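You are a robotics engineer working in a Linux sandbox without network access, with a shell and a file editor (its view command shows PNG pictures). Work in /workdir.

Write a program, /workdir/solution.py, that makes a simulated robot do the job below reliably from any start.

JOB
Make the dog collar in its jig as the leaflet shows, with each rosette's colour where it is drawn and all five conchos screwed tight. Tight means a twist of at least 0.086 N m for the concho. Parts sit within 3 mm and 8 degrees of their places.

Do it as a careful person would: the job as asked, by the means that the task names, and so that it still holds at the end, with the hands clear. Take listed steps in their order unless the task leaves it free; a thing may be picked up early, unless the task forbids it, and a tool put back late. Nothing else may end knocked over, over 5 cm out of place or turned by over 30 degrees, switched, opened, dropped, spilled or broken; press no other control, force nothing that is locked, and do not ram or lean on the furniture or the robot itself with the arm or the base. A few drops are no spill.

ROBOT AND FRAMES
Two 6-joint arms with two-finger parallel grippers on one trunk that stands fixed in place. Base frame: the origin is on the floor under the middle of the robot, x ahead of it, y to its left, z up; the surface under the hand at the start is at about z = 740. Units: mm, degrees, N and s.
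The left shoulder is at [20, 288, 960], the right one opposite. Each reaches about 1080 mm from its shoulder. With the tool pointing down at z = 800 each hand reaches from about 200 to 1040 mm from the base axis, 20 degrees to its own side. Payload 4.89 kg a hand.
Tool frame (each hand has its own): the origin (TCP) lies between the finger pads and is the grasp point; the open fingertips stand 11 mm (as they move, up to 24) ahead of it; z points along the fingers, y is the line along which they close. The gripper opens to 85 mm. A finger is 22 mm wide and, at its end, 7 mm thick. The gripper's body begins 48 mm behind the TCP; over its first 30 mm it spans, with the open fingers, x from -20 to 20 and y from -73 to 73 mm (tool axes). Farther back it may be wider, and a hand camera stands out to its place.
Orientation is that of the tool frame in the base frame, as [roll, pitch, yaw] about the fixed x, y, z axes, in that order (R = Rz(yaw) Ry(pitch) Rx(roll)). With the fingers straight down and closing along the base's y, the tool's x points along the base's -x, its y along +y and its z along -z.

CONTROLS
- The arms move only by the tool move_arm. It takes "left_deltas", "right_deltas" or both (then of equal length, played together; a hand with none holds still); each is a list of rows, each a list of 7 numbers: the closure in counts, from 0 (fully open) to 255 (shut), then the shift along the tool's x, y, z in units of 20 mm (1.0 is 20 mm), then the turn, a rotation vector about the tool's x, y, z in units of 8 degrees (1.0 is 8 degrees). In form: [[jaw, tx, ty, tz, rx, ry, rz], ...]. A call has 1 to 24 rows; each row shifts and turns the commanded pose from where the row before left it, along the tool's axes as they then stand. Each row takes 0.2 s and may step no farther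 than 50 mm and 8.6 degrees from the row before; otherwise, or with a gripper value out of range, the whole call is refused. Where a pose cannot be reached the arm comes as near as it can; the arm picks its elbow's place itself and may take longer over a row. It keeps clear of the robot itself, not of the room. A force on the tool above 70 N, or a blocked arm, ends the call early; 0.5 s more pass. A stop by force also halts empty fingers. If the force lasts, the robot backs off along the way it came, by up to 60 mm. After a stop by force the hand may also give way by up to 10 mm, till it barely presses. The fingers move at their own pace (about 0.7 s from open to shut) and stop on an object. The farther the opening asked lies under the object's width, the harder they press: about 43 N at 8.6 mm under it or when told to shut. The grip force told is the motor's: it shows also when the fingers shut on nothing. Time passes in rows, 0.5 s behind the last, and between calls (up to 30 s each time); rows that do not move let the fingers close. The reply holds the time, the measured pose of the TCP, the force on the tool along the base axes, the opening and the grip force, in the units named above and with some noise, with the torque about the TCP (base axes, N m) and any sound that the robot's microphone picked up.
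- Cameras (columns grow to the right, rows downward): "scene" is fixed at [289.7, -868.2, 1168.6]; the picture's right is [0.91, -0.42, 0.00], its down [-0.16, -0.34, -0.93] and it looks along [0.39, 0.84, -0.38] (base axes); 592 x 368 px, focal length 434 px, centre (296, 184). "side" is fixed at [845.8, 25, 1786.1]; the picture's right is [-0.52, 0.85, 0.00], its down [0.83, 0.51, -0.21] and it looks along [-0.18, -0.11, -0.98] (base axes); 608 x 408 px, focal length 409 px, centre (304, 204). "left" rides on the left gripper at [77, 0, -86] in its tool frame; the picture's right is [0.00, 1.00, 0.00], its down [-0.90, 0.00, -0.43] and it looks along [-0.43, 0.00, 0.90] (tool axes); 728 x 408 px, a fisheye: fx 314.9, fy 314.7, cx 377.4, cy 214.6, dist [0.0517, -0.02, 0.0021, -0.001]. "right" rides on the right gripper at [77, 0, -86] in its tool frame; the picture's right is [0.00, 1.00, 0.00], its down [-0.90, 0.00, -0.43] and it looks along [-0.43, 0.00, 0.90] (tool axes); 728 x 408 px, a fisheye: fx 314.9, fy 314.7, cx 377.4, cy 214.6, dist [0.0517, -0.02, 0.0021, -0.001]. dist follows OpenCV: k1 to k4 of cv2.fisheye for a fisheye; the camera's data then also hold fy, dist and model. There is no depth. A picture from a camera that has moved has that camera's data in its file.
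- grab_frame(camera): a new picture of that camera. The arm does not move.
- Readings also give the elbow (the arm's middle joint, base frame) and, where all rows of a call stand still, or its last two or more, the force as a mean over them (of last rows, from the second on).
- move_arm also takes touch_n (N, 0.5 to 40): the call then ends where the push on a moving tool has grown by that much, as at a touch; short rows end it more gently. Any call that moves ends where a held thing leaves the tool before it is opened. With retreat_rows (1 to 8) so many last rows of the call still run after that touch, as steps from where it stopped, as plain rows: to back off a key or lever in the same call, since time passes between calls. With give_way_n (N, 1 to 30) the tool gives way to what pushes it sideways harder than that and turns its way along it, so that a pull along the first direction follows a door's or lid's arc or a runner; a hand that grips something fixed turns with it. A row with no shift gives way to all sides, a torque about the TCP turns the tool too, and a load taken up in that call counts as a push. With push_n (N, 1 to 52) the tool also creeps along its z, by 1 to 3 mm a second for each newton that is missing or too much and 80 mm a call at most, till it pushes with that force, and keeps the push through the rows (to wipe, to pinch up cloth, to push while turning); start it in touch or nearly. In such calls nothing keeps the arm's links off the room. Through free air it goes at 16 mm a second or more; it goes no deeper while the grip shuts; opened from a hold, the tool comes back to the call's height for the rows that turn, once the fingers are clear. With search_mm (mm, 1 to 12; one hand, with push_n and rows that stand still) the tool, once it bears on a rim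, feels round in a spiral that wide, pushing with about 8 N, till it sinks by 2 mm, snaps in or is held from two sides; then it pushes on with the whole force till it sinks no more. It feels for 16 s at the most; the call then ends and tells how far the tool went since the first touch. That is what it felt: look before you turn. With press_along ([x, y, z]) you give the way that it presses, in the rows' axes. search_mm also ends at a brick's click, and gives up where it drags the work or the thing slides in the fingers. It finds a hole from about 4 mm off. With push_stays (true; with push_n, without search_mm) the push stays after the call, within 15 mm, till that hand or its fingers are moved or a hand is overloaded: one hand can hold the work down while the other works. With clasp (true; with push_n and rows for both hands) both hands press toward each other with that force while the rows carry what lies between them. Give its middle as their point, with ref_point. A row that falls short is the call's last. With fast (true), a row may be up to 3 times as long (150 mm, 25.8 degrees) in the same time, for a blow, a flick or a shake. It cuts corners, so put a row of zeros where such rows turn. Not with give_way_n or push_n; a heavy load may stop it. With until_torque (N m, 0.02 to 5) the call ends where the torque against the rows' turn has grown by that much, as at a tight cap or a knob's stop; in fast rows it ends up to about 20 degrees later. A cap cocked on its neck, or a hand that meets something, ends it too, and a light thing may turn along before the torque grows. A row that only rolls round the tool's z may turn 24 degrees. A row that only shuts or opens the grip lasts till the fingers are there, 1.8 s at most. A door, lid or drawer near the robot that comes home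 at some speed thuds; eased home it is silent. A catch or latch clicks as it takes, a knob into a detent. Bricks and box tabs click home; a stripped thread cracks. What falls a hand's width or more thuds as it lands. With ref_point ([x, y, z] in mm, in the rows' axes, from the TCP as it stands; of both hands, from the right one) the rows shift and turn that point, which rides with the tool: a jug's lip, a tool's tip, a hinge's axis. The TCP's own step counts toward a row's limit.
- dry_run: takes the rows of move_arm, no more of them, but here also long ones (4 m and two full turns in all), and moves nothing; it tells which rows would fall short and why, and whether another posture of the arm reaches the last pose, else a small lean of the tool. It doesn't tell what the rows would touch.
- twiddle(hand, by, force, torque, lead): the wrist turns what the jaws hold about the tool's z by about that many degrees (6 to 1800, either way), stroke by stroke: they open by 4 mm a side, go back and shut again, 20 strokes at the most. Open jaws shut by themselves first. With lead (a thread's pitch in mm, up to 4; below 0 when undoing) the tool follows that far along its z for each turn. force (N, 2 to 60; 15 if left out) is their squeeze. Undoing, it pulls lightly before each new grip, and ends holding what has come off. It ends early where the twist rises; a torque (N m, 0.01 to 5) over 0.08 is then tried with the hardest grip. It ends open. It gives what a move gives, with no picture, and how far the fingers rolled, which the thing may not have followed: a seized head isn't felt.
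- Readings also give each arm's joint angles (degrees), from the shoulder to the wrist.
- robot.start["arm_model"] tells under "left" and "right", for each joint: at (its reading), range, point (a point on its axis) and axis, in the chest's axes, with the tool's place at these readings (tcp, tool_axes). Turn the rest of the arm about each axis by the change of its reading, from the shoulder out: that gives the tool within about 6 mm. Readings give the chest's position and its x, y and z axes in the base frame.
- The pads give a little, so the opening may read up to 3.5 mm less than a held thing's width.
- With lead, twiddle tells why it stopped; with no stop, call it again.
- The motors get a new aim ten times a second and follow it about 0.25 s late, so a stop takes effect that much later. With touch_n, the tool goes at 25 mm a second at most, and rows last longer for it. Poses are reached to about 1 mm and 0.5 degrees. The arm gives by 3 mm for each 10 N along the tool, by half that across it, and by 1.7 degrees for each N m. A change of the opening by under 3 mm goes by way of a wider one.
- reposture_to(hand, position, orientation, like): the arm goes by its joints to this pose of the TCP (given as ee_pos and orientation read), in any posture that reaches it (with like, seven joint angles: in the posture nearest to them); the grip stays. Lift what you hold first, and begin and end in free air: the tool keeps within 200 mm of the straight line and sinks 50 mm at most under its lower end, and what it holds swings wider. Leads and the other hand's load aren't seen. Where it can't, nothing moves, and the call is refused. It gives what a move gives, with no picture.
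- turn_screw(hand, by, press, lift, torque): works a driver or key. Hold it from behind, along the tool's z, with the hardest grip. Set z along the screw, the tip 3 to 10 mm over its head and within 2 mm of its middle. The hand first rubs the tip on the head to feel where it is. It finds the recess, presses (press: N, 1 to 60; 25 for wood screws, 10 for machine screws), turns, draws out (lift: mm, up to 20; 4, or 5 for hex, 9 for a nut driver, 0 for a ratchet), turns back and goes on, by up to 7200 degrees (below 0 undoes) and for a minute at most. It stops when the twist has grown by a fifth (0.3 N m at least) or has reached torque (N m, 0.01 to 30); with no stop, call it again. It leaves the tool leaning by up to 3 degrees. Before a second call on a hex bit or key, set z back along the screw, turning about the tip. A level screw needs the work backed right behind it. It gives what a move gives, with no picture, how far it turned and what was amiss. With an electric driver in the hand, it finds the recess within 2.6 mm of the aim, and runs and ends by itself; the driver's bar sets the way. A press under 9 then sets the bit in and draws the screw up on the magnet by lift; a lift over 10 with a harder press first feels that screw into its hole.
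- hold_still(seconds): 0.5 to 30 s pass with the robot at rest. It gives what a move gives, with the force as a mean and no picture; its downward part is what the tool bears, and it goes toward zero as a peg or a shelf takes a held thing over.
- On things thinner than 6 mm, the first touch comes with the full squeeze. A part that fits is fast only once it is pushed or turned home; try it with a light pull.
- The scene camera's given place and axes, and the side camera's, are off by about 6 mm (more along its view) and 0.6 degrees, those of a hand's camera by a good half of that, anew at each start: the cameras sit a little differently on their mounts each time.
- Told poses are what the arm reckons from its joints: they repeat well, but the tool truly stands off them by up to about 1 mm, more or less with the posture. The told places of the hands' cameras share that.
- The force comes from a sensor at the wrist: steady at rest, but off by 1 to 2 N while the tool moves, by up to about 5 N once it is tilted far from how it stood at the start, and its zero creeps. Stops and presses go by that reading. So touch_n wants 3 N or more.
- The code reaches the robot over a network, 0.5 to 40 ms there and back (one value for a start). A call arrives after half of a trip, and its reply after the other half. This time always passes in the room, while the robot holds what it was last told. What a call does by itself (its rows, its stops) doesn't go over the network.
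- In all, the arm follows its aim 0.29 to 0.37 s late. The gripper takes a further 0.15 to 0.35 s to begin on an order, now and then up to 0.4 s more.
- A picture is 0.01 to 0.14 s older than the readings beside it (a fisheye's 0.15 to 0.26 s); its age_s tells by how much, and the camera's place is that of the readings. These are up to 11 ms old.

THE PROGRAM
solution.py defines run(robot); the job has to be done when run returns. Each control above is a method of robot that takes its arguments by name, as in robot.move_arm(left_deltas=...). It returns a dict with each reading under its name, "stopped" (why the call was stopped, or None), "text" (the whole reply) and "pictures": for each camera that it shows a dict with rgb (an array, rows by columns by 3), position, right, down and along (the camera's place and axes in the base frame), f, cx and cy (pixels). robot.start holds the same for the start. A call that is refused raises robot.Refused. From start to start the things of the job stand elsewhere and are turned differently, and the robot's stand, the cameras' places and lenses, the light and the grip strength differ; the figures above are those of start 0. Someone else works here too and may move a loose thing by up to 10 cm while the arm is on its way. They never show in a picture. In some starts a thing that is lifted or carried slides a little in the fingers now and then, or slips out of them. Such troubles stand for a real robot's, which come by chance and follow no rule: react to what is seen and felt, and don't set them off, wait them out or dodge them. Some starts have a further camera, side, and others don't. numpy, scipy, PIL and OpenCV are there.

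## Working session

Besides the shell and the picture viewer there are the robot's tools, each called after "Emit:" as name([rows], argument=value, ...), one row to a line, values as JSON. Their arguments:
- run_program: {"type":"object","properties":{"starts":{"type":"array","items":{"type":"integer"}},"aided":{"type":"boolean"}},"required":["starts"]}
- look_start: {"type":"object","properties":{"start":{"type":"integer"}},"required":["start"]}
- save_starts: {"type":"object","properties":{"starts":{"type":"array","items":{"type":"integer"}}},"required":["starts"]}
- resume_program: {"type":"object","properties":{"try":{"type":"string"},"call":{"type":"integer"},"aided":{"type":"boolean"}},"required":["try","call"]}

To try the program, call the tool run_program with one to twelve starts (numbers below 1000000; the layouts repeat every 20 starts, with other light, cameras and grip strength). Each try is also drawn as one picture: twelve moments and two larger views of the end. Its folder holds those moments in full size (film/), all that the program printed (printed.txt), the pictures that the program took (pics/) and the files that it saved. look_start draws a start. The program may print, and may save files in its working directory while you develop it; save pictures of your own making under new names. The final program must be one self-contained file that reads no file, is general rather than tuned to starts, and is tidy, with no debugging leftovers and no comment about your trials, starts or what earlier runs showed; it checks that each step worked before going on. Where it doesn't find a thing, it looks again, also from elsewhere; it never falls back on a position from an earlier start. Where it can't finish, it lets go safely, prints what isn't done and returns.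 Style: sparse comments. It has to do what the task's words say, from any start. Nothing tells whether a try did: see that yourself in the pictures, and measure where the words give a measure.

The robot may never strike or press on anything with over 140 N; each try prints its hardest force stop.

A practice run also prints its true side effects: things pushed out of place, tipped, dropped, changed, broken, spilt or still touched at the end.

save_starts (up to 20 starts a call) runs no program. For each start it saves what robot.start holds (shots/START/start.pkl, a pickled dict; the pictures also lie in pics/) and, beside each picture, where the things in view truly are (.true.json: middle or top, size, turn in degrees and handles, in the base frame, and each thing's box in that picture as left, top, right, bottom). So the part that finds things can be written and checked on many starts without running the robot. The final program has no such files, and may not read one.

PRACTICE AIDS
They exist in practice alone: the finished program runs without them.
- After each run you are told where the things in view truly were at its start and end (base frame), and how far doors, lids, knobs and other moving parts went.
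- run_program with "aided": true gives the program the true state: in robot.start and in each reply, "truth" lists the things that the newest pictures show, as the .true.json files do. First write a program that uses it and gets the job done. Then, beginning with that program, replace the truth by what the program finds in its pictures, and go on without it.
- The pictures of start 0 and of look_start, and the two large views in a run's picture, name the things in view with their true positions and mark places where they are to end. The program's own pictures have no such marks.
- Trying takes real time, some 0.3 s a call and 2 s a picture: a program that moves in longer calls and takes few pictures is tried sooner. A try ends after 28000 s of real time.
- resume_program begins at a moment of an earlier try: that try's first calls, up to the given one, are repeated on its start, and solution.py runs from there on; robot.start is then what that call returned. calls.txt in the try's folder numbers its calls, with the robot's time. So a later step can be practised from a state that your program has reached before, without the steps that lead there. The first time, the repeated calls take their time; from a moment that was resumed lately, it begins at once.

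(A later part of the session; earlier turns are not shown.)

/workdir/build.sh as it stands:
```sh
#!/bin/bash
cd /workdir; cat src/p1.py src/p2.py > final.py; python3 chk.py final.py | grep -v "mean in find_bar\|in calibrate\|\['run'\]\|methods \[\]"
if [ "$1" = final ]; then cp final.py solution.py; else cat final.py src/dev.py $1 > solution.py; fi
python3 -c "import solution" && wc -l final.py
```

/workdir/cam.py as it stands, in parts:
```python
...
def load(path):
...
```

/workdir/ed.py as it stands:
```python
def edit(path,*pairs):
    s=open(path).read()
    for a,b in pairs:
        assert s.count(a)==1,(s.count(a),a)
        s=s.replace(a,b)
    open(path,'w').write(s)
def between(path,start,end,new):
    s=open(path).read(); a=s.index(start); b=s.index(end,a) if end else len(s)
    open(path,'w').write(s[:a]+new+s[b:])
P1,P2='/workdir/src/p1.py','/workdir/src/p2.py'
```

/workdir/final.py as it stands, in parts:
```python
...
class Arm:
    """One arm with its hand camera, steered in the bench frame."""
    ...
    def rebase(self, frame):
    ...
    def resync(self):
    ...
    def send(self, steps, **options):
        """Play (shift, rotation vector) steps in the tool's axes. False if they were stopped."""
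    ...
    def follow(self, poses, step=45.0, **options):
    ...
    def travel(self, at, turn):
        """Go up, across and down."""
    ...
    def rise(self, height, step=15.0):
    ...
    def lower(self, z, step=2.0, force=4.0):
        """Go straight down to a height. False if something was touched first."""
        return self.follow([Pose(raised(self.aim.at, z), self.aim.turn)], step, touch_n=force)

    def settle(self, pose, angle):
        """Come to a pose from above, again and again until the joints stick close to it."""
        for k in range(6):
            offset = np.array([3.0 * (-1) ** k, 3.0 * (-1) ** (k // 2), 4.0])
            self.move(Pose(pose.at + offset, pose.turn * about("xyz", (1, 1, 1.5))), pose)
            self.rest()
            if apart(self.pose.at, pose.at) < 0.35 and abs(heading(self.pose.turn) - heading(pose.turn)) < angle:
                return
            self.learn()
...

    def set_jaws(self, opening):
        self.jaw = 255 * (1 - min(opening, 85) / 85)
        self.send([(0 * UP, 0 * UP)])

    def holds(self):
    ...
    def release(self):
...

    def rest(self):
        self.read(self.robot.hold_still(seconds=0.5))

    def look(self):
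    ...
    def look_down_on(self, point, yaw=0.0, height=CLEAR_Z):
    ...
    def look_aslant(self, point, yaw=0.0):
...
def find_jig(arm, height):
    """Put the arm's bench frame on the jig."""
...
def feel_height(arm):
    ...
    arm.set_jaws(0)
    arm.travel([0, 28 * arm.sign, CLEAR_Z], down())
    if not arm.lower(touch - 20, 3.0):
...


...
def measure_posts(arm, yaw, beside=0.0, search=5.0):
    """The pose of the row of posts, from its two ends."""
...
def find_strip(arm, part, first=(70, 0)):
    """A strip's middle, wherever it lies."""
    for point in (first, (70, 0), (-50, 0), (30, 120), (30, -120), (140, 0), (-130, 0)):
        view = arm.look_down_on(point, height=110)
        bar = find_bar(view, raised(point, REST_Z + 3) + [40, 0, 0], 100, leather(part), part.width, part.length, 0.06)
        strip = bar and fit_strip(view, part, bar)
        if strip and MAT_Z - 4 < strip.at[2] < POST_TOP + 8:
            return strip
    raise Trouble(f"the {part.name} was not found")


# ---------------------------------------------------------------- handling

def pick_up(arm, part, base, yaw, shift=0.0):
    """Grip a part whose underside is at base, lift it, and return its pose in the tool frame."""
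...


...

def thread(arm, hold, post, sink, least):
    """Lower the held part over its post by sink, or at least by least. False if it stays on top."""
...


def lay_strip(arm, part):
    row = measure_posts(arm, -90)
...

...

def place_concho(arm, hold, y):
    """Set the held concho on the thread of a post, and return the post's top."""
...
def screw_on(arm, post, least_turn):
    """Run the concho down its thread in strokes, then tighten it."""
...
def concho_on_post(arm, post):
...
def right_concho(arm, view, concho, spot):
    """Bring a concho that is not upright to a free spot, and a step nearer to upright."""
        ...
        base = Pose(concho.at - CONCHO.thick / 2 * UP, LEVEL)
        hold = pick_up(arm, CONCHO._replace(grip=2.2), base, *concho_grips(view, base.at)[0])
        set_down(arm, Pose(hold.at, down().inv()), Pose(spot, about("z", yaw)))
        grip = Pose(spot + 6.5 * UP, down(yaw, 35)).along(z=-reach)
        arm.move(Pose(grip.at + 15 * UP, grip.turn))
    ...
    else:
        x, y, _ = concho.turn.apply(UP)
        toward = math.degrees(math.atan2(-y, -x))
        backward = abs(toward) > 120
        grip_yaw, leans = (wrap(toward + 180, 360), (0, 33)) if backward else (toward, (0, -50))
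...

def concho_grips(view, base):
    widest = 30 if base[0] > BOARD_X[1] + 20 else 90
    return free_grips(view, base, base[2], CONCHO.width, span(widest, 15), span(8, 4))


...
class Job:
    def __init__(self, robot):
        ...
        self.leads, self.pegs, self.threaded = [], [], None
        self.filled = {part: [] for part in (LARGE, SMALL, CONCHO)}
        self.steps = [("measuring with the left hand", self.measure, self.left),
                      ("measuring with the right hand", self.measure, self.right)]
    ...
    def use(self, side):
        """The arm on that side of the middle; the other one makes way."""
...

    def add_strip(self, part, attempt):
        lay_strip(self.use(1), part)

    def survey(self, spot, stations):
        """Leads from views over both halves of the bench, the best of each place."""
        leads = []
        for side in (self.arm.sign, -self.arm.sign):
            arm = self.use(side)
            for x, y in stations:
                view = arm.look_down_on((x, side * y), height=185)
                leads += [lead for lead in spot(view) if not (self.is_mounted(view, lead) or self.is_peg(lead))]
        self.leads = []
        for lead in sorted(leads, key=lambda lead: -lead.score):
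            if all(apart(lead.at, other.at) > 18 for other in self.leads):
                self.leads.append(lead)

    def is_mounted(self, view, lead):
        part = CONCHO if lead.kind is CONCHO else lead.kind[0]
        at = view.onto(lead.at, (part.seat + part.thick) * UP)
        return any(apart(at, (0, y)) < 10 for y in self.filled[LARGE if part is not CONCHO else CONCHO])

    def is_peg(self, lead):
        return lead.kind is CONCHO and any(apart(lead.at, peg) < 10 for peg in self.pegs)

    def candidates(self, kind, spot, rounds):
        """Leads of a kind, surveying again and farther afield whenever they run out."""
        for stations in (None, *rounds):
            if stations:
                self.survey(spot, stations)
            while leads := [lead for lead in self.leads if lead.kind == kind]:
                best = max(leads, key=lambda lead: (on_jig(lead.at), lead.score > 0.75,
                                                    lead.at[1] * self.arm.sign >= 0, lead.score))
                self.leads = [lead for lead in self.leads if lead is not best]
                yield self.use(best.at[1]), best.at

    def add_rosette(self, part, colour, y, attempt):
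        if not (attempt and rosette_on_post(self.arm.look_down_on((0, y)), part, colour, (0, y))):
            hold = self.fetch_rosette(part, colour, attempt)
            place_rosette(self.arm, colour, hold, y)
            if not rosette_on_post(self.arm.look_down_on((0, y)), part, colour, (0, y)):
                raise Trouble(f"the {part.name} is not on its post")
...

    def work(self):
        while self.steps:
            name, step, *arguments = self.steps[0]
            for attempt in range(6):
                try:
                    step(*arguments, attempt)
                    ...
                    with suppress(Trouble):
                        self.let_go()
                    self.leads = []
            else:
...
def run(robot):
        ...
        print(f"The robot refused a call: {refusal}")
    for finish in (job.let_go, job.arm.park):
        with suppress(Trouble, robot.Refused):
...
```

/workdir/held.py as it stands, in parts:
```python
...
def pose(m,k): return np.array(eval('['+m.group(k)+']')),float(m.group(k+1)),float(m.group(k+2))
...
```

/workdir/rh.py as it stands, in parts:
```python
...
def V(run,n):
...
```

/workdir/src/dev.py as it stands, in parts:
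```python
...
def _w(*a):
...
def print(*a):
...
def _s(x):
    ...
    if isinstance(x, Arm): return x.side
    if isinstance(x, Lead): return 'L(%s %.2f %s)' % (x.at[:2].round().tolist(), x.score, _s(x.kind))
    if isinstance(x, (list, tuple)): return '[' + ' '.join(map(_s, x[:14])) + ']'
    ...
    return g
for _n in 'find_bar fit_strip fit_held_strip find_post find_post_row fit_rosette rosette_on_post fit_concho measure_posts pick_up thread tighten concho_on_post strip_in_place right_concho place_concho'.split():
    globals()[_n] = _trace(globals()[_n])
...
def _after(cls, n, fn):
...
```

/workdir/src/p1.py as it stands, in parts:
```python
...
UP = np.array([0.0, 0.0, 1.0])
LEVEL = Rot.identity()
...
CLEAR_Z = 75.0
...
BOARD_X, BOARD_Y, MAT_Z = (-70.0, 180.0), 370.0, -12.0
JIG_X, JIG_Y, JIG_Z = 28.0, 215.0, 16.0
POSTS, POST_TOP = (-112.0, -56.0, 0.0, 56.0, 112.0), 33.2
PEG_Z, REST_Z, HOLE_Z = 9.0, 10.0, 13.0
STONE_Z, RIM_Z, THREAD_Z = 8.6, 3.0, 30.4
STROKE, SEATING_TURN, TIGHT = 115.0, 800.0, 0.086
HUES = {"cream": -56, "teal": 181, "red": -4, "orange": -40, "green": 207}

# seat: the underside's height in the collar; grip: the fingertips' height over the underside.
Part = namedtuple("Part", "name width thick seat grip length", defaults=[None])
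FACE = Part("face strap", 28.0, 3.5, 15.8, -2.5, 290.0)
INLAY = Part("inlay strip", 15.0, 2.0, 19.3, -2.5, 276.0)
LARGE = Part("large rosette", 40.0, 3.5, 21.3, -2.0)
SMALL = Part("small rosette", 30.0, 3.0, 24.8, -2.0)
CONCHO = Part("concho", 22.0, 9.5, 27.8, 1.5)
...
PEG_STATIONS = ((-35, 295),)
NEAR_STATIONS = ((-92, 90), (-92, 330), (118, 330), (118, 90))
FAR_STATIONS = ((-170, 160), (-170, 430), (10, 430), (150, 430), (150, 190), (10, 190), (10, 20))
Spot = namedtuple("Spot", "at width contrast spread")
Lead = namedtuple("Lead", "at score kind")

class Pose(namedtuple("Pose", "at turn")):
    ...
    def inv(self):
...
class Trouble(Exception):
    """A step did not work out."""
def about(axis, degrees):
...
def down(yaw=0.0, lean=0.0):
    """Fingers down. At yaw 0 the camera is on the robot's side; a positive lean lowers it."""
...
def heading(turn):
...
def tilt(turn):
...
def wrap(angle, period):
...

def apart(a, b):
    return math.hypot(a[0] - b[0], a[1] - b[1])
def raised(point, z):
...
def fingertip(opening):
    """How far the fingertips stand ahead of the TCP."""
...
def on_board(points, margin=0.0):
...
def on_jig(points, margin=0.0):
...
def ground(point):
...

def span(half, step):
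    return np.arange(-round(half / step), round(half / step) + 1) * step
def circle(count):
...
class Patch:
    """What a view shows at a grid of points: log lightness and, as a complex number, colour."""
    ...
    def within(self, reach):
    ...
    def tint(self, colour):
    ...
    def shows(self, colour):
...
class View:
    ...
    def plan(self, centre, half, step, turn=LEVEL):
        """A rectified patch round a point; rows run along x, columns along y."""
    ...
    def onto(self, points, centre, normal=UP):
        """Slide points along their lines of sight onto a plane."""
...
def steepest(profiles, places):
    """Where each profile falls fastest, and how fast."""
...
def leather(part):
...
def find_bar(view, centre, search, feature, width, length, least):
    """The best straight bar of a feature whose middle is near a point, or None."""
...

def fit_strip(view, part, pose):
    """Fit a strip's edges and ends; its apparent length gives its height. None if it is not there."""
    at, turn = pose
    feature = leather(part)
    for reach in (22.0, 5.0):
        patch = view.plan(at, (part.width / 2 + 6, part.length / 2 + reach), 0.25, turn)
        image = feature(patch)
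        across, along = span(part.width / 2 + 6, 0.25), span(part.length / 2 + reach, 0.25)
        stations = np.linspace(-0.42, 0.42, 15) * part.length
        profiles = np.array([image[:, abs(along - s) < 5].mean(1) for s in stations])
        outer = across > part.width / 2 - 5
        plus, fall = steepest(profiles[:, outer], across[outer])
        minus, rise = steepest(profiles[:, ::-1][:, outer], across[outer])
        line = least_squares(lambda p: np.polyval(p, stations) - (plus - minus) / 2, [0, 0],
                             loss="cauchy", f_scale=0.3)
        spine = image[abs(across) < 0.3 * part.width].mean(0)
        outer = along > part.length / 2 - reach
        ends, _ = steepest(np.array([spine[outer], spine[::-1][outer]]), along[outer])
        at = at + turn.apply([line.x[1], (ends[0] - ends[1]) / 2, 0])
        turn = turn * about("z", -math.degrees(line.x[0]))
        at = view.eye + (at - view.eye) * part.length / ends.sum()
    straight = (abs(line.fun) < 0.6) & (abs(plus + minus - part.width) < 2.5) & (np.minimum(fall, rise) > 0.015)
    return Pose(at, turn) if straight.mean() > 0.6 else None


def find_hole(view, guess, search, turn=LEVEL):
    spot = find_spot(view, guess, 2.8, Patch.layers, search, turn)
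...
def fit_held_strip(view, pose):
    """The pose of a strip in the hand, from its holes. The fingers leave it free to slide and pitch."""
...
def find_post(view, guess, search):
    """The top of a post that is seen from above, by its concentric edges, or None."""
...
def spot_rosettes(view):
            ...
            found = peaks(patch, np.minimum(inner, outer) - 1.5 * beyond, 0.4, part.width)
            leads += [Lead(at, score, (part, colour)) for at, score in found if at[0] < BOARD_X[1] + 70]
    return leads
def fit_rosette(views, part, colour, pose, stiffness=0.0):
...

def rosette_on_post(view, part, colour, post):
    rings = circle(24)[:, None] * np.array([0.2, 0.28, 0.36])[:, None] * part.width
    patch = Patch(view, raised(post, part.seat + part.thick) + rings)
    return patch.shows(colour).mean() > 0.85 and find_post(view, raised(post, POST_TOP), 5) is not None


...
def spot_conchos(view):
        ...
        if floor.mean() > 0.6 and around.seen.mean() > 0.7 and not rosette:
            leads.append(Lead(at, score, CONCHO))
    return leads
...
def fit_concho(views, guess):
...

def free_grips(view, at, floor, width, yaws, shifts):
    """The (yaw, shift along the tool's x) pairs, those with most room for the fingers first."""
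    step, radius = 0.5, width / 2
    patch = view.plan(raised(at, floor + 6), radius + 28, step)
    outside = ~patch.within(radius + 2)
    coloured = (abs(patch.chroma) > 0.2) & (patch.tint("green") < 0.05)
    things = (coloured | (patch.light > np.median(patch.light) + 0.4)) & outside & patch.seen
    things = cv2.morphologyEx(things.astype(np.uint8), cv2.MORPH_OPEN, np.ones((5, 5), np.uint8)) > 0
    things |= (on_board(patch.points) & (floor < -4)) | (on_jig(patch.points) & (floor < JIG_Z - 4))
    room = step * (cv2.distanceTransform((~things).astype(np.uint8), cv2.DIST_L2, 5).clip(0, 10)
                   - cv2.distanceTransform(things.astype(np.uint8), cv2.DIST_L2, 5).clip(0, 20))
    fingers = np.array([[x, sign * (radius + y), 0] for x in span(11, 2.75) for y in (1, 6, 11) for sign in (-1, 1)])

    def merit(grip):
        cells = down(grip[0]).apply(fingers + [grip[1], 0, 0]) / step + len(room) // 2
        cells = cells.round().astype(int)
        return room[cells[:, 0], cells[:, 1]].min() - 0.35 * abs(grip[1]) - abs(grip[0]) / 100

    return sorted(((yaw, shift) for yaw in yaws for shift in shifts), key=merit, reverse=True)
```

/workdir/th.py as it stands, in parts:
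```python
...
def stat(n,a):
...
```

View /workdir/v/a.png

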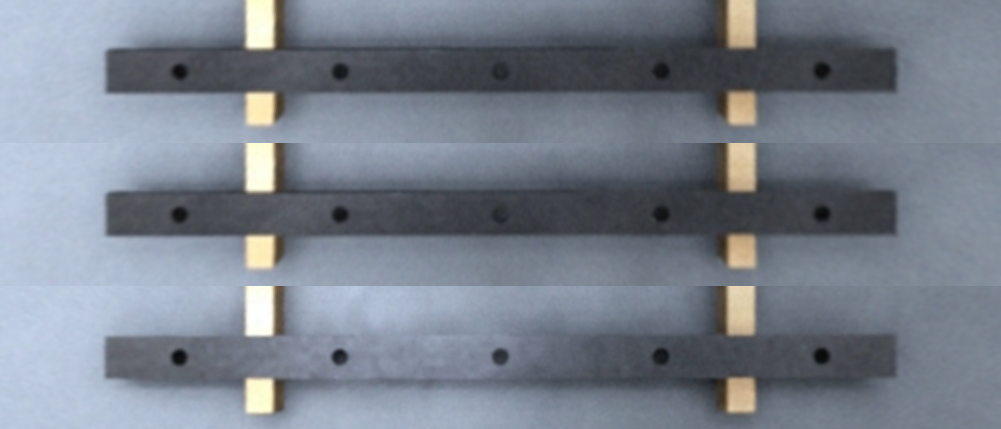

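```bash
cd /workdir && cp src/p1.py src/p1_017.py && cp src/p2.py src/p2_017.py && python3 - <<'E'
from ed import *
between(P1,'def fit_strip(','def find_hole(','''def fit_strip(view, part, pose):
    """Fit a strip's edges and ends; its apparent length gives its height. None if it is not there."""
    at, turn = pose
    stations, sides = np.linspace(-0.42, 0.42, 15) * part.length, np.array([[1], [-1]])
    for reach in (22.0, 5.0):
        across, along = span(part.width / 2 + 6, 0.25), span(part.length / 2 + reach, 0.25)
        image = leather(part)(view.plan(at, (across[-1], along[-1]), 0.25, turn))
        profiles = np.array([image[:, abs(along - s) < 5].mean(1) for s in stations])
        outer = across > part.width / 2 - 6
        edges, falls = np.stack([steepest(profiles[:, ::side][:, outer], across[outer]) for side in (1, -1)], 1)
        plus, minus = np.median(edges, axis=1)
        line = least_squares(lambda p: (np.polyval(p[:2], stations) + sides * (p[2] - edges)).ravel(),
                             [0, (plus - minus) / 2, (plus + minus) / 2], loss="cauchy", f_scale=0.3)
        spine = image[abs(across - line.x[1]) < 0.3 * part.width].mean(0)
        outer = along > part.length / 2 - reach
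        ends, _ = steepest(np.array([spine[outer], spine[::-1][outer]]), along[outer])
        at = at + turn.apply([line.x[1], (ends[0] - ends[1]) / 2, 0])
        turn = turn * about("z", -math.degrees(line.x[0]))
        at = view.eye + (at - view.eye) * part.length / ends.sum()
    straight = ((abs(line.fun.reshape(2, -1)) < 0.7) & (falls > 0.012)).mean(1)
    fits = straight.mean() > 0.6 and straight.min() > 0.3 and 0.7 < 2 * line.x[2] / part.width < 1.2
    return Pose(at, turn) if fits else None


''')
E
cat > ts.py <<'E'
import re,glob,sys
from rh import *
from held import P,pose
D={}
for r in sorted(glob.glob('runs/01[467]_*')):
    run=r.split('/')[1]
    for l in open(r+'/log.txt'):
        m=re.search(r'fit_strip \[V(\d+) (face|inlay) \w+ '+P+r'\] -> (None|'+P+')',l)
        if not m: continue
        part=FACE if m.group(2)=='face' else INLAY; g=pose(m,3); old=None if m.group(6)=='None' else pose(m,7)
        v=V(run,int(m.group(1))); f=fit_strip(v,part,Pose(g[0],about('z',g[1])))
        if (f is None)!=(old is None) or (f and np.linalg.norm(f.at-old[0])>1): print(run,v.n,part.name[0],g[0],old and old[0],f and f.at)
        if f and '016' not in run: D.setdefault((part.name[0],f.at[0]>40),[]).append(np.r_[f.at,heading(f.turn)])
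for k in D: stat(k,D[k])
E
python3 ts.py
```

```text
014_start0 29 i [142.   2.  13.] None [144.18   0.09  11.15]
016_start13 42 f [44. -4. 13.] None [40.77 -0.12  2.84]
016_start13 43 f [44. -4. 13.] None [40.69 -0.12  2.84]
016_start13 44 f [40. -4. 13.] None [44.69 -0.01  2.65]
016_start13 45 f [42. 24. 13.] None [39.66 37.38 30.35]
016_start13 46 f [ 42. -24.  13.] None [41.41 -7.78  8.05]
016_start13 51 f [42. -4. 13.] None [40.65 -0.25  2.64]
016_start13 52 f [42. -4. 13.] None [40.65 -0.25  2.64]
016_start13 53 f [40. -6. 13.] None [44.97 -0.37  2.47]
016_start13 54 f [42. 24. 13.] None [39.75 37.53 31.07]
016_start13 55 f [ 42. -24.  13.] None [41.69 -1.97  4.16]
016_start13 60 f [42. -2. 13.] None [41.09 -0.23  2.6 ]
016_start13 61 f [42.  2. 13.] None [40.72 -0.36  2.79]
016_start13 62 f [42. -4. 13.] None [44.81 -0.23  2.63]
016_start13 63 f [42. 24. 13.] [41.66  8.34  8.56] [39.74 36.91 30.21]
016_start13 66 f [ 46. -68.  13.] None [ 47.45 -66.26   2.83]
016_start13 67 f [ 46. -68.  13.] None [ 47.39 -66.2    2.66]
016_start13 71 f [ 46. -68.  13.] None [ 47.41 -66.23   2.83]
016_start13 72 f [ 46. -68.  13.] None [ 47.46 -66.16   2.66]
016_start6 36 i [16. -4. 13.] None [14.95  0.4  20.42]
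016_start6 42 i [22. -2. 13.] None [18.41 -0.09 19.46]
016_start6 43 i [20. 34. 13.] [18.97 32.2  26.26] [19.   33.13 26.99]
016_start6 48 i [22. -2. 13.] None [18.49  0.39 19.48]
016_start6 49 i [20. 34. 13.] [18.96 31.33 25.8 ] [19.04 33.31 27.14]
016_start7 30 f [ 15.36 -18.9   13.  ] None [ 17.65 -23.6    9.83]
016_start7 31 f [14. 38. 13.] None [12.69 47.7  35.75]
016_start7 32 f [ 14. -38.  13.] None [ 11.48 -32.8   25.33]
016_start7 34 f [-20.  44.  13.] None [-36.57  43.65  34.58]
016_start7 46 f [14. 38. 13.] None [14.55 31.13  4.21]
016_start7 49 f [-24.  42.  13.] None [-28.26  30.77  15.  ]
016_start7 55 f [12. 40. 13.] None [15.09 55.8  18.29]
016_start7 58 f [-24.  52.  13.] None [-39.09  46.11  33.75]
016_start7 65 f [14. 38. 13.] None [15.25 50.44 18.29]
016_start7 66 f [ 13.1  -37.94  13.  ] None [ 14.28 -40.66   7.89]
017_start119 29 i [142.   2.  13.] None [144.16   0.38  11.16]
017_start119 30 i [142.   2.  13.] None [144.21   0.38  11.16]
('f', np.True_) 60 mean [84.85 -0.04 11.55  0.01] sd [1.63 1.74 3.13 0.17] min [79.34 -4.51  3.96 -0.4 ] max [88.85  4.55 20.25  0.58]
('f', np.False_) 20 mean [ 0.13 -0.29 19.2  -0.04] sd [0.24 0.49 0.42 0.14] min [-0.46 -0.97 18.54 -0.33] max [ 0.48  0.92 20.05  0.17]
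('i', np.True_) 23 mean [144.36   0.22  10.91   0.  ] sd [0.28 0.36 0.25 0.07] min [143.99  -0.53  10.33  -0.16] max [145.04   0.98  11.32   0.15]
('i', np.False_) 20 mean [ 0.05 -0.15 20.1  -0.01] sd [0.34 0.39 0.38 0.13] min [-0.62 -0.84 19.34 -0.24] max [ 0.63  0.7  20.72  0.23]
```

```bash
cd /workdir && python3 - <<'E'
from ed import *
edit(P1,
('''PEG_Z, REST_Z, HOLE_Z = 9.0, 10.0, 13.0
''','''PEG_Z, REST_Z, HOLE_Z = 9.0, 10.0, 13.0
REST_X, BETWEEN_POSTS = (65.0, 165.0), 28.0
'''),
('JIG_X, JIG_Y, JIG_Z = 28.0, 215.0, 16.0','JIG_X, JIG_Y, JIG_Z = 27.5, 215.0, 16.0'),
('''def span(half, step):''','''def spare_place(side):
    """A bare place on the board, between the strip rests."""
    return np.array([np.mean(REST_X), 40.0 * side, 0.0])


def span(half, step):'''),
('''def rosette_on_post(view''','''def locate_rosette(views, part, colour, lead):
    """Fit a rosette that may lie higher than thought, or lean on something."""
    for turn in [LEVEL] + [about("yz", (35, yaw)) for yaw in range(0, 360, 60)]:
        for z in (REST_Z, JIG_Z + 8, ground(lead)):
            if rosette := fit_rosette(views, part, colour, Pose(raised(lead, z), turn)):
                return rosette
    return None


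def rosette_on_post(view'''))
between(P1,'def free_grips(',None,'''def free_grips(view, at, floor, width, yaws, shifts):
    """For each yaw the best shift along the tool's x, those with most room for the fingers first."""
    step, radius = 0.5, width / 2
    patch = view.plan(raised(at, floor + 6), radius + 28, step)
    outside = ~patch.within(radius + 2) & ~on_jig(patch.points) & patch.seen
    coloured = (abs(patch.chroma) > 0.2) & (patch.tint("green") < 0.05)
    things = (coloured | (patch.light > np.median(patch.light) + 0.4)) & outside
    things = cv2.morphologyEx(things.astype(np.uint8), cv2.MORPH_OPEN, np.ones((5, 5), np.uint8)) > 0
    things |= (on_board(patch.points) & (floor < -4)) | (on_jig(patch.points) & (floor < JIG_Z - 4))
    for y in POSTS:
        things |= np.hypot(patch.points[..., 0], patch.points[..., 1] - y) < CONCHO.width / 2
    room = step * (cv2.distanceTransform((~things).astype(np.uint8), cv2.DIST_L2, 5).clip(0, 10)
                   - cv2.distanceTransform(things.astype(np.uint8), cv2.DIST_L2, 5).clip(0, 20))
    fingers = np.array([[x, sign * (radius + y), 0] for x in span(11, 2.75) for y in (1, 6, 11) for sign in (-1, 1)])

    def merit(grip):
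        cells = down(grip[0]).apply(fingers + [grip[1], 0, 0]) / step + len(room) // 2
        cells = cells.round().astype(int)
        return room[cells[:, 0], cells[:, 1]].min() - 0.35 * abs(grip[1]) - abs(grip[0]) / 100

    return sorted((max(((yaw, shift) for shift in shifts), key=merit) for yaw in yaws), key=merit, reverse=True)
''') if False else None
E
cat ed.py
```

```text
def edit(path,*pairs):
    s=open(path).read()
    for a,b in pairs:
        assert s.count(a)==1,(s.count(a),a)
        s=s.replace(a,b)
    open(path,'w').write(s)
def between(path,start,end,new):
    s=open(path).read(); a=s.index(start); b=s.index(end,a) if end else len(s)
    open(path,'w').write(s[:a]+new+s[b:])
P1,P2='/workdir/src/p1.py','/workdir/src/p2.py'
```

```bash
cd /workdir && python3 - <<'E'
from ed import *
between(P1,'def free_grips(',None,'''def free_grips(view, at, floor, width, yaws, shifts):
    """Each yaw with its best shift along the tool's x, those with most room for the fingers first."""
    step, radius = 0.5, width / 2
    patch = view.plan(raised(at, floor + 6), radius + 28, step)
    outside = ~patch.within(radius + 2) & ~on_jig(patch.points) & patch.seen
    coloured = (abs(patch.chroma) > 0.2) & (patch.tint("green") < 0.05)
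    things = (coloured | (patch.light > np.median(patch.light) + 0.4)) & outside
    things = cv2.morphologyEx(things.astype(np.uint8), cv2.MORPH_OPEN, np.ones((5, 5), np.uint8)) > 0
    things |= (on_board(patch.points) & (floor < -4)) | (on_jig(patch.points) & (floor < JIG_Z - 4))
    for y in POSTS:
        things |= np.hypot(patch.points[..., 0], patch.points[..., 1] - y) < CONCHO.width / 2
    room = step * (cv2.distanceTransform((~things).astype(np.uint8), cv2.DIST_L2, 5).clip(0, 10)
                   - cv2.distanceTransform(things.astype(np.uint8), cv2.DIST_L2, 5).clip(0, 20))
    fingers = np.array([[x, sign * (radius + y), 0] for x in span(11, 2.75) for y in (1, 6, 11) for sign in (-1, 1)])

    def merit(grip):
        cells = down(grip[0]).apply(fingers + [grip[1], 0, 0]) / step + len(room) // 2
        cells = cells.round().astype(int)
        return room[cells[:, 0], cells[:, 1]].min() - 0.35 * abs(grip[1]) - abs(grip[0]) / 100

    return sorted((max(((yaw, shift) for shift in shifts), key=merit) for yaw in yaws), key=merit, reverse=True)
''')
edit(P1,
('''Part = namedtuple("Part", "name width thick seat grip length", defaults=[None])
FACE = Part("face strap", 28.0, 3.5, 15.8, -2.5, 290.0)
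INLAY = Part("inlay strip", 15.0, 2.0, 19.3, -2.5, 276.0)
''','''Part = namedtuple("Part", "name width thick seat grip length rest", defaults=[None, None])
FACE = Part("face strap", 28.0, 3.5, 15.8, -2.5, 290.0, 85.0)
INLAY = Part("inlay strip", 15.0, 2.0, 19.3, -2.5, 276.0, 145.0)
'''),
('''# seat: the underside's height in the collar; grip: the fingertips' height over the underside.
''','''# seat: the underside's height in the collar; grip: the fingertips' height over the underside;
# rest: a strip's x on its rests.
'''),
('Lead = namedtuple("Lead", "at score kind")','Lead = namedtuple("Lead", "at score part colour")'),
('Lead(at, score, (part, colour))','Lead(at, score, part, colour)'),
('Lead(at, score, CONCHO)','Lead(at, score, CONCHO, "silver")'),
('''def apart(a, b):''','''def downhill(turn):
    """The direction in which a tilted part's face slopes down."""
    x, y, _ = turn.apply(UP)
    return math.degrees(math.atan2(y, x))


def apart(a, b):'''),
('''def rosette_on_post(view, part, colour, post):
    rings = circle(24)[:, None] * np.array([0.2, 0.28, 0.36])[:, None] * part.width
    patch = Patch(view, raised(post, part.seat + part.thick) + rings)
    return patch.shows(colour).mean() > 0.85 and find_post(view, raised(post, POST_TOP), 5) is not None
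''','''def rosette_round_post(view, part, colour, y):
    rings = circle(24)[:, None] * np.array([0.2, 0.28, 0.36])[:, None] * part.width
    post = find_post(view, np.array([0, y, POST_TOP]), 5)
    return post is not None and Patch(view, raised(post, part.seat + part.thick) + rings).shows(colour).mean() > 0.85
'''))

edit(P2,
('''        """Go straight down to a height. False if something was touched first."""
        return self.follow([Pose(raised(self.aim.at, z), self.aim.turn)], step, touch_n=force)
''','''        """Go straight down to a height. False if something was touched first."""
        free = self.follow([Pose(raised(self.aim.at, z), self.aim.turn)], step, touch_n=force)
        if free and self.pose.at[2] > z + 5:
            raise Trouble("the arm does not reach")
        return free

    def reaches(self, pose):
        shift, turn = self.aim.inv() * pose
        row = [self.jaw, *map(float, np.r_[shift / 20, turn.as_rotvec(degrees=True) / 8])]
        return "fall short" not in self.robot.dry_run(**{f"{self.side}_deltas": [row]})["text"]
'''),
('''    def set_jaws(self, opening):''','''    def drag(self, shift):
        """Press lightly on what is under the fingertips and draw it along."""
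        count = 1 + int(np.linalg.norm(shift) / 2)
        self.send([(self.aim.turn.inv().apply(shift) / count, 0 * UP)] * count, push_n=5)
        self.resync()

    def set_jaws(self, opening):'''),
('''        view = arm.look_down_on(point, height=110)
        bar = find_bar(view, raised(point, REST_Z + 3) + [40, 0, 0], 100, leather(part), part.width, part.length, 0.06)
        strip = bar and fit_strip(view, part, bar)
        if strip and MAT_Z - 4 < strip.at[2] < POST_TOP + 8:
            return strip
''','''        view = arm.look_down_on(point, height=110)
        bar = find_bar(view, raised(point, REST_Z + 3) + [40, 0, 0], 100, leather(part), part.width, part.length, 0.06)
        strip = bar and fit_strip(view, part, bar)
        if bar and not (strip and abs(strip.at[1] - point[1]) < 20 and (on_rests(strip) or in_jig(part, strip))):
            view = arm.look_down_on(bar.at, heading(bar.turn), 110)
            bar = find_bar(view, bar.at, 40, leather(part), part.width, part.length, 0.06)
            strip = bar and fit_strip(view, part, bar)
        if strip and MAT_Z - 4 < strip.at[2] < POST_TOP + 8:
            return strip
'''),
('''# ---------------------------------------------------------------- handling
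''','''def on_rests(strip):
    return REST_X[0] + 5 < strip.at[0] < REST_X[1] and abs(strip.at[1]) < 45 and abs(strip.at[2] - REST_Z - 1.5) < 3


def in_jig(part, strip):
    x, y, z = strip.at
    return abs(x) < 2.5 and abs(y) < 5 and z < part.seat + part.thick / 2 + 4 and abs(heading(strip.turn)) < 1.5


def sight_post(arm, y, yaw=0.0):
    """A view from right above a post, and the post's top. The bench frame follows a shifted board."""
    guess = np.array([0, y, POST_TOP])
    for height, search in ((CLEAR_Z - 6, 4.5), (CLEAR_Z + 15, 8), (CLEAR_Z + 5, 20), (CLEAR_Z, 4.5)):
        view = arm.look_down_on(guess, yaw, height)
        top = find_post(view, guess, search)
        if top is not None and apart(top, guess) <= 4.5:
            return view, top
        if top is not None:
            arm.rebase(Pose(top - guess, LEVEL))
    raise Trouble("the post was not seen")


# ---------------------------------------------------------------- handling
'''))
between(P2,'def pick_up(','def thread(','''def pick_up(arm, part, base, yaw, shift=0.0, margin=10.0):
    """Grip a part whose underside is at base, lift it, and return its pose in the tool frame."""
    reach = fingertip(part.width)
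    tips = raised(base.at, max(base.at[2] + part.grip, ground(base.at) + 0.4))
    grips = [Pose(tips, down(yaw, lean)).along(x=shift, z=-reach) for lean in (0, -6, -12)]
    grip = next((grip for grip in grips if arm.reaches(grip)), grips[0])
    arm.set_jaws(part.width + margin)
    above = max(tips[2] + part.thick + 8, base.at[2] + part.thick + 5, (POST_TOP + 6) * on_jig(tips, 30))
    arm.travel(raised(grip.at, above + reach), grip.turn)
    if not arm.lower(grip.at[2]):
        if arm.pose.at[2] - fingertip(arm.opening) > base.at[2] + 0.4 * part.thick:
            raise Trouble(f"the fingers found no room beside the {part.name}")
        arm.rise(reach - fingertip(arm.opening) + 0.3)
    return close_on(arm, part, base)


def close_on(arm, part, pose):
    arm.set_jaws(part.width - 11)
    arm.load = part
    hold = arm.pose.inv() * pose
    if arm.holds():
        arm.rise(22)
    if not arm.holds():
        raise Trouble(f"the {part.name} is not in the fingers")
    return Pose(hold.at * [1, 0, 1], hold.turn)


def set_down(arm, place, yaw):
    """Lower what is held until it bears on something, and let go."""
    reach = fingertip(arm.load.width)
    arm.travel(place + (reach + 25) * UP, down(yaw))
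    arm.lower(reach - 3, 1.5)
    arm.release()
    arm.rise(25)


def put_aside(arm):
    """Lay the held part where it can be gripped anew, and return the place."""
    strip = arm.load.rest
    place = np.array([strip, 0, REST_Z]) if strip else spare_place(arm.sign)
    set_down(arm, place, -90 if strip else 0)
    return place


''')
between(P2,'def lay_strip(','def place_concho(','''def return_strip(arm, part, strip):
    """Take a fallen strip back to its rests or, where there is no room to grip it, draw it off the jig."""
    base, yaw = strip.along(y=BETWEEN_POSTS - strip.at[1] * (abs(strip.at[1]) < 60)), heading(strip.turn) - 90
    try:
        pick_up(arm, part._replace(grip=-15), base.along(z=-part.thick / 2), yaw, margin=3)
        put_aside(arm)
    except Trouble:
        arm.release()
        arm.rise(max(5.0, CLEAR_Z - arm.aim.at[2]))
        outward = np.array([np.sign(base.at[0]), 0, 0])
        arm.set_jaws(0)
        arm.travel(raised(base.at + outward * part.width / 4, CLEAR_Z - 5), down(yaw))
        arm.lower(fingertip(0) + ground(base.at) - 2)
        arm.drag(outward * np.clip(REST_X[0] + 2 - part.width / 2 - abs(base.at[0]), 3, 46))
        arm.rise(25)


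def lay_strip(arm, part):
    strip = find_strip(arm, part)
    for _ in range(4):
        if not (in_jig(part, strip) or on_rests(strip)):
            return_strip(arm, part, strip)
            strip = find_strip(arm, part)
    if on_rests(strip):
        row = measure_posts(arm, -90)
        arm.look_aslant(strip.at, -90)
        base = Pose(raised(strip.at, REST_Z), strip.turn)
        hold = Pose(pick_up(arm, part, base, heading(strip.turn) - 90).at, down(-90).inv())
        for attempt in range(3):
            if attempt:
                row = measure_posts(arm, -90, beside=24)
                arm.travel([22, 0, CLEAR_Z - 8], down(-90))
            seen = fit_held_strip(arm.look(), (arm.pose * hold).along(z=part.thick - 0.5))
            hold = arm.pose.inv() * seen.along(z=0.5 - part.thick) if seen else hold
            if thread(arm, hold, row, POST_TOP - part.seat + part.grip - 1.5, 4):
                break
        else:
            raise Trouble(f"the {part.name} does not go over the posts")
        arm.rise(25)
        strip = find_strip(arm, part, first=(-50, 0))
    if not in_jig(part, strip):
        raise Trouble(f"the {part.name} is not in the jig")


def pick_rosette(arm, view, part, rosette, choice):
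    """Grip a rosette. Its pose in the tool frame, or None if the grip is only good for putting it aside."""
    bottom = rosette.at[2] - part.thick / 2
    floor = min((PEG_Z, ground(rosette.at)), key=lambda z: abs(z - bottom))
    flat = tilt(rosette.turn) < 6 and abs(floor - bottom) < 2.5
    petal = wrap(heading(rosette.turn), 30)
    if tilt(rosette.turn) < 8:
        yaws = petal + np.arange(-75, 76, 30)
    else:
        yaws = wrap(downhill(rosette.turn), 180) + span(12, 12)
    base = Pose(raised(rosette.at, floor if flat else bottom), about("z", petal))
    grips = free_grips(view, base.at, max(base.at[2] - 3, ground(base.at)), part.width, yaws, span(9, 4.5))
    yaw, shift = grips[choice % len(grips)]
    hold = pick_up(arm, part if flat else part._replace(grip=-6), base, yaw, shift)
    return hold if flat and abs(shift) < 5 and tilt(arm.pose.turn) > 177 else None


def place_rosette(arm, colour, hold, y):
    part = arm.load
    view, post = sight_post(arm, y, heading(hold.turn.inv()))
    held = (arm.pose * hold).along(z=part.thick / 2)
    seen = fit_rosette([view], part, colour, held, 3.0)
    if seen and apart(seen.at, held.at) < 1.5 and abs(seen.at[2] - held.at[2]) < 2 and tilt(seen.turn) < 8:
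        hold = arm.pose.inv() * Pose(raised((seen.at + held.at) / 2, held.at[2] - part.thick / 2), held.turn)
    elif (hole := find_hole(view, held.along(z=1).at, 4)) is None or apart(hole, held.at) > 2:
        raise Trouble(f"the {part.name} has shifted in the fingers")
    level = arm.pose.inv() * Pose((arm.pose * hold).at, about("z", heading(held.turn)))
    if not thread(arm, level, Pose(post, about("z", heading(held.turn))), POST_TOP - part.seat + part.grip - 1.2, 2.5):
        raise Trouble(f"the {part.name} does not go over its post")
    arm.rise(20)


def rosette_seated(arm, part, colour, y):
    """Whether the rosette shows round its post, and nothing is felt above the post's top."""
    arm.set_jaws(0)
    if not rosette_round_post(arm.look_down_on((0, y)), part, colour, y):
        return False
    arm.travel([0, y, CLEAR_Z], down())
    clear = arm.lower(POST_TOP + 2 + fingertip(0))
    arm.rise(15)
    return clear


''')
edit(P2,
('''        hold = pick_up(arm, CONCHO._replace(grip=2.2), base, *concho_grips(view, base.at)[0])
        set_down(arm, Pose(hold.at, down().inv()), Pose(spot, about("z", yaw)))
''','''        hold = pick_up(arm, CONCHO._replace(grip=2.2), base, *concho_grip(view, base.at, 0))
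        set_down(arm, spot - down(yaw).apply(hold.at * [1, 0, 0]), yaw)
'''),
('''        x, y, _ = concho.turn.apply(UP)
        toward = math.degrees(math.atan2(-y, -x))
''','''        toward = wrap(downhill(concho.turn) + 180, 360)
'''),
('''def concho_grips(view, base):
    widest = 30 if base[0] > BOARD_X[1] + 20 else 90
    return free_grips(view, base, base[2], CONCHO.width, span(widest, 15), span(8, 4))
''','''def concho_grip(view, base, choice):
    widest = 30 if base[0] > BOARD_X[1] + 20 else 90
    return free_grips(view, base, base[2], CONCHO.width, span(widest, 15), span(8, 4))[choice]
'''),
('''        self.filled = {part: [] for part in (LARGE, SMALL, CONCHO)}
''','''        self.mounted = {colour: [] for colour in (*HUES, "silver")}
'''))
between(P2,'    def add_strip(','    def work(','''    def add_strip(self, part, attempt):
        arm = self.use(1)
        if attempt in (2, 5):
            before = arm.bench
            find_jig(arm, 130)
            self.right.rebase(before.inv() * arm.bench)
        lay_strip(arm, part)

    def survey(self, spot, stations):
        """Leads from views over both halves of the bench, the best of each place."""
        leads = []
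        for side in (self.arm.sign, -self.arm.sign):
            arm = self.use(side)
            for x, y in stations:
                view = arm.look_down_on((x, side * y), height=185)
                leads += [lead for lead in spot(view) if not self.is_known(view, lead)]
        self.leads = []
        for lead in sorted(leads, key=lambda lead: -lead.score):
            if all(apart(lead.at, other.at) > 18 or other.colour != lead.colour for other in self.leads):
                self.leads.append(lead)

    def is_known(self, view, lead):
        """Whether a lead is only a part that is in the collar already, or an empty peg."""
        at = view.onto(lead.at, (lead.part.seat + lead.part.thick) * UP)
        return (any(apart(at, (0, y)) < 10 for y in self.mounted[lead.colour])
                or lead.part is CONCHO and any(apart(lead.at, peg) < 10 for peg in self.pegs))

    def candidates(self, part, colour, spot, rounds):
        """Leads of a kind, surveying again and farther afield whenever they run out."""
        def urgency(lead):
            in_the_way = on_jig(lead.at, 10) or min(apart(lead.at, spare_place(side)) for side in (1, -1)) < 40
            return in_the_way, lead.score > 0.75, lead.at[1] * self.arm.sign >= 0, lead.score

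        for stations in (None, *rounds):
            if stations:
                self.survey(spot, stations)
            while leads := [lead for lead in self.leads if (lead.part, lead.colour) == (part, colour)]:
                best = max(leads, key=urgency)
                self.leads = [lead for lead in self.leads if lead is not best]
                yield self.use(best.at[1]), best.at

    def add_rosette(self, part, colour, y, attempt):
        if not (attempt and rosette_seated(self.arm, part, colour, y)):
            hold = self.fetch_rosette(part, colour, attempt)
            place_rosette(self.arm, colour, hold, y)
            if not rosette_seated(self.arm, part, colour, y):
                raise Trouble(f"the {part.name} is not on its post")
        self.mounted[colour].append(y)

    def fetch_rosette(self, part, colour, attempt):
        rounds = (NEAR_STATIONS, FAR_STATIONS) if attempt else (PEG_STATIONS, NEAR_STATIONS, FAR_STATIONS)
        for arm, lead in self.candidates(part, colour, spot_rosettes, rounds):
            for _ in range(3):
                arm.set_jaws(part.width + 10)
                views = [arm.look_down_on(lead), arm.look_aslant(lead)]
                rosette = locate_rosette(views, part, colour, lead)
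                if not rosette or any(apart(rosette.at, (0, y)) < 3 for y in self.mounted[colour]):
                    break
                if abs(rosette.at[2] - part.thick / 2 - PEG_Z) < 2.5 and tilt(rosette.turn) < 6:
                    self.pegs.append(rosette.at)
                if hold := pick_rosette(arm, views[0], part, rosette, attempt // 2):
                    return hold
                lead = put_aside(arm)
        raise Trouble(f"no {colour} {part.name} was found")

    def add_concho(self, attempt):
        if self.threaded and concho_on_post(self.arm, self.threaded[1]):
            y, post = self.threaded
            screw_on(self.arm, post, 0)
        else:
            self.threaded = None
            hold = self.fetch_concho(attempt)
            y = max((y for y in POSTS if y not in self.mounted["silver"]), key=lambda y: y * self.arm.sign)
            post = place_concho(self.arm, hold, y)
            self.threaded = (y, post)
            screw_on(self.arm, post, SEATING_TURN)
        if not concho_on_post(self.arm, post):
            raise Trouble("the concho is not on its post")
        self.mounted["silver"].append(y)
        self.threaded = None

    def fetch_concho(self, attempt):
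        for arm, lead in self.candidates(CONCHO, "silver", spot_conchos, (NEAR_STATIONS, FAR_STATIONS)):
            for _ in range(5):
                arm.set_jaws(CONCHO.width + 10)
                above = -120 * arm.sign if lead[0] > BOARD_X[1] - 10 else 0
                views = [arm.look_down_on(lead, above), arm.look_aslant(lead, -50 * arm.sign),
                         arm.look_aslant(lead, 25 * arm.sign)]
                concho = fit_concho(views, lead)
                if not concho or any(apart(concho.at, (0, y)) < 18 for y in self.mounted["silver"]):
                    break
                if tilt(concho.turn) > 1:
                    spot = self.free_spot()
                    right_concho(arm, views[0], concho, spot)
                else:
                    bottom = concho.at[2] - CONCHO.thick / 2
                    base = raised(concho.at, ground(concho.at) if abs(bottom - ground(concho.at)) < 4 else bottom)
                    hold = pick_up(arm, CONCHO, Pose(base, LEVEL), *concho_grip(views[0], base, attempt // 2))
                    if tilt(arm.pose.turn) > 177:
                        return hold
                    spot = put_aside(arm)
                lead = spot + STONE_Z * UP
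        raise Trouble("no loose concho was found")

    def free_spot(self):
        spots = [np.array([x, y * self.arm.sign, 0.0]) for x in (95, 145) for y in (190, 140)]
        return max(spots, key=lambda spot: min([70] + [apart(spot, lead.at) for lead in self.leads]))

    def let_go(self):
        """Put down whatever is still held, and lift the hand clear."""
        arm = self.arm
        if arm.holds():
            put_aside(arm)
        arm.release()
        arm.rise(max(5.0, CLEAR_Z - arm.aim.at[2]))

''')
edit(P2,('for attempt in range(6):\n                try:','for attempt in range(8):\n                try:'))
E
sed -i 's/rosette_on_post fit_concho/locate_rosette rosette_seated pick_rosette put_aside return_strip fit_concho/; s/ strip_in_place / /; s/fit_rosette locate/locate/' src/dev.py
sed -i "s/_s(x.kind))/x.part.name[0] + x.colour[0])/" src/dev.py
cat >> src/dev.py <<'E'
_fr = fit_rosette
def fit_rosette(views, part, colour, pose, stiffness=0.0):
    r = _fr(views, part, colour, pose, stiffness)
    if stiffness: _w('fit_rosette', _s([views, part, colour, pose, stiffness]), '->', _s(r))
    return r
_after(Arm, 'drag', lambda r, a, s: _w('  DRAG', s, _s(a.pose)))
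_after(Arm, 'reaches', lambda r, a, p: r or _w('  NOREACH', _s(p)))
E
./build.sh
```

```text
unused local profiles in fit_strip
unused local widened in find_post_row
1259 final.py
```

```bash
cd /workdir && python3 - <<'E'
from ed import *
edit(P2,
('''        arm.look_aslant(strip.at, -90)
''',''),
('''    above = max(tips[2] + part.thick + 8, base.at[2] + part.thick + 5, (POST_TOP + 6) * on_jig(tips, 30))
''','''    above = max(base.at[2] + part.thick, POST_TOP if on_jig(tips, 30) else REST_Z) + 7
'''))
between(P2,'def return_strip(','def lay_strip(','''def return_strip(arm, part, strip):
    """Take a fallen strip back to its rests or, where there is no room to grip it, draw it off the jig."""
    offset = np.clip(min((gap - strip.at[1] for gap in GAPS), key=abs), -56, 56)
    base, yaw = strip.along(y=offset, z=-part.thick / 2), heading(strip.turn) - 90
    try:
        pick_up(arm, part._replace(grip=-15), base, yaw, margin=3)
    except Trouble:
        arm.let_go()
        outward = np.array([np.sign(base.at[0]), 0, 0])
        arm.set_jaws(0)
        arm.travel(raised(base.at + outward * part.width / 4, CLEAR_Z - 5), down(yaw))
        arm.lower(fingertip(0) + ground(base.at) - 2)
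        arm.drag(outward * np.clip(REST_X[0] + 2 - part.width / 2 - abs(base.at[0]), 3, 46))
        arm.rise(25)
    else:
        set_down(arm, np.array([part.rest, offset, REST_Z]), -90)


''')
between(P2,'def place_rosette(','def rosette_seated(','''def place_rosette(arm, colour, hold, y):
    part = arm.load
    view, post = sight_post(arm, y, heading(hold.turn.inv()))
    held = (arm.pose * hold).along(z=part.thick / 2)
    middle, seen = held.at, fit_rosette([view], part, colour, held, 3.0)
    if seen and np.linalg.norm(seen.at - middle) < 1.5 and tilt(seen.turn) < 8:
        middle = raised((seen.at + middle) / 2, middle[2])
    elif (hole := find_hole(view, middle + UP, 4)) is None or apart(hole, middle) > 2:
        raise Trouble(f"the {part.name} has shifted in the fingers")
    hold = arm.pose.inv() * Pose(middle - part.thick / 2 * UP, LEVEL)
    if not thread(arm, hold, Pose(post, LEVEL), POST_TOP - part.seat + part.grip - 1.2, 2.5):
        raise Trouble(f"the {part.name} does not go over its post")
    arm.rise(20)


''')
edit(P2,
('''    def rest(self):''','''    def let_go(self):
        self.release()
        self.rise(max(5.0, CLEAR_Z - self.aim.at[2]))

    def rest(self):'''),
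('''    def let_go(self):
        """Put down whatever is still held, and lift the hand clear."""
        arm = self.arm
        if arm.holds():
            put_aside(arm)
        arm.release()
        arm.rise(max(5.0, CLEAR_Z - arm.aim.at[2]))
''','''    def clear_hand(self):
        if self.arm.holds():
            put_aside(self.arm)
        self.arm.let_go()
'''),
('''                        self.let_go()
''','''                        self.clear_hand()
'''),
('(job.let_go, job.arm.park)','(job.clear_hand, job.arm.park)'),
('arm.travel([0, 28 * arm.sign, CLEAR_Z], down())','arm.travel([0, GAPS[2] * arm.sign, CLEAR_Z], down())'))
edit(P1,('REST_X, BETWEEN_POSTS = (65.0, 165.0), 28.0\n','REST_X, GAPS = (65.0, 165.0), (-140.0, -28.0, 28.0, 140.0)\n'))
E
cat > faults.py <<'E'


def _faults(spy):
    import random
    rng = random.Random(int(abs(spy.start['left_ee_pos'][0]) * 10) + SEED)
    left = dict(DROPS); armed = [False]
    send = Arm.send
    def faulty(self, steps, **options):
        part = self.load
        long = sum(np.linalg.norm(s[0]) for s in steps) > 30
        if part and not options and long and left.get(part.name, 0) and _stepno[0] not in _hit and rng.random() < (0.5 if part.length else 0.45):
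            left[part.name] -= 1; _hit.add(_stepno[0])
            moving = [k for k, s in enumerate(steps) if np.linalg.norm(s[0]) > 1]
            k = rng.choice(moving)
            rows = [[self.jaw if i < k - 1 else 255 * (1 - (part.width + 8) / 85), *map(float, np.r_[s / 20, t / 8])] for i, (s, t) in enumerate(steps[:k + 3])]
            self.robot.move_arm(**{self.side + '_deltas': rows[-24:]})
            self.jaw = rows[-1][0]
            send(self, [(0 * UP, 0 * UP)]); self.resync()
            _w('FAULT drop', part.name, _s(self.pose))
            return False
        return send(self, steps, **options)
    Arm.send = faulty
    work = Job.work
    def every(self):
        todo = self.steps[:LAST]
        for k, step in enumerate(todo):
            _stepno[0] = k; self.steps = [step]; work(self)
            if self.steps:
                print('FAILED', step[0])
                if k < 4: break
                if step[2:]: self.mounted[step[3]].append(999)
    Job.work = every
_stepno = [0]; _hit = set()
E
cp faults.py f_ros.py; cat >> f_ros.py <<'E'
SEED = 2; LAST = 19
DROPS = {'large rosette': 3, 'small rosette': 4, 'concho': 2}
E
cp faults.py f_strip.py; cat >> f_strip.py <<'E'
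SEED = 2; LAST = 4
DROPS = {'face strap': 1, 'inlay strip': 1}
E
./build.sh f_ros.py; python3 - <<'E'
import re,glob,time
from rh import *
from held import P,pose
# recorded two-view rosette fits that failed or were tilted
for r in ('017_start106','017_start107','016_start11'):
    for l in open(f'runs/{r}/log.txt'):
        m=re.search(r'fit_rosette \[\[V(\d+) V(\d+)\] (large|small) rosette (\w+) '+P+r'\] -> (None|'+P+')',l)
        if m and (m.group(8)=='None' or pose(m,9)[2]>4):
            t=time.time(); f=locate_rosette([V(r,int(m.group(k))) for k in (1,2)],LARGE if m.group(3)=='large' else SMALL,m.group(4),pose(m,5)[0])
            if f or m.group(8)!='None': print(r,m.group(1),pose(m,5)[0],m.group(8),f and (f.at,round(tilt(f.turn))),round(time.time()-t,1))
print(time.time()-t)
E
```

```text
unused local profiles in fit_strip
unused local widened in find_post_row
1260 final.py
017_start106 61 [ 20.02 264.86  10.  ] P([18.06, 263.93, 7.53] h9.00 t17.4) (array([ 18.05, 263.96,   7.54]), 18) 0.1
017_start106 73 [ 19.35 124.57  10.  ] P([13.32, 121.37, 25.96] h10.45 t27.6) (array([ 13.33, 121.36,  25.83]), 28) 0.1
017_start106 88 [ 36.68 125.57  10.  ] P([33.43, 121.05, 19.06] h3.00 t13.9) (array([ 33.4 , 121.07,  19.15]), 14) 0.1
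017_start106 101 [ 51.23 121.21  10.  ] P([46.25, 117.57, 19.05] h1.58 t13.0) (array([ 46.27, 117.61,  19.25]), 14) 0.1
017_start106 114 [ 73.34 108.46  10.  ] None (array([ 74.81, 110.76,   9.12]), 19) 0.2
017_start106 136 [   2.62 -209.6    10.  ] None (array([   4.46, -204.93,    8.87]), 31) 0.4
017_start106 181 [ 72.87 112.87  10.  ] None (array([ 75.59, 110.72,  10.43]), 27) 0.2
016_start11 61 [ 48.85 -76.05  10.  ] P([49.22, -74.21, 6.9] h5.61 t14.4) (array([ 49.26, -74.22,   6.82]), 14) 0.1
016_start11 72 [ 48.25 -45.57  10.  ] P([49.81, -51.76, 3.82] h-4.92 t7.8) (array([ 49.88, -51.75,   3.76]), 8) 0.1
016_start11 83 [ 48.76 -46.79  10.  ] P([49.66, -51.81, 3.57] h-4.39 t8.1) (array([ 49.73, -51.85,   3.42]), 8) 0.1
016_start11 94 [ 48.67 -46.47  10.  ] P([49.8, -51.62, 2.81] h-4.82 t7.5) (array([ 49.8 , -51.66,   2.78]), 7) 0.1
016_start11 105 [ 54.57 -48.04  10.  ] P([49.92, -51.7, 2.79] h-4.77 t5.4) (array([ 49.91, -51.72,   2.78]), 6) 0.1
0.07634210586547852
```

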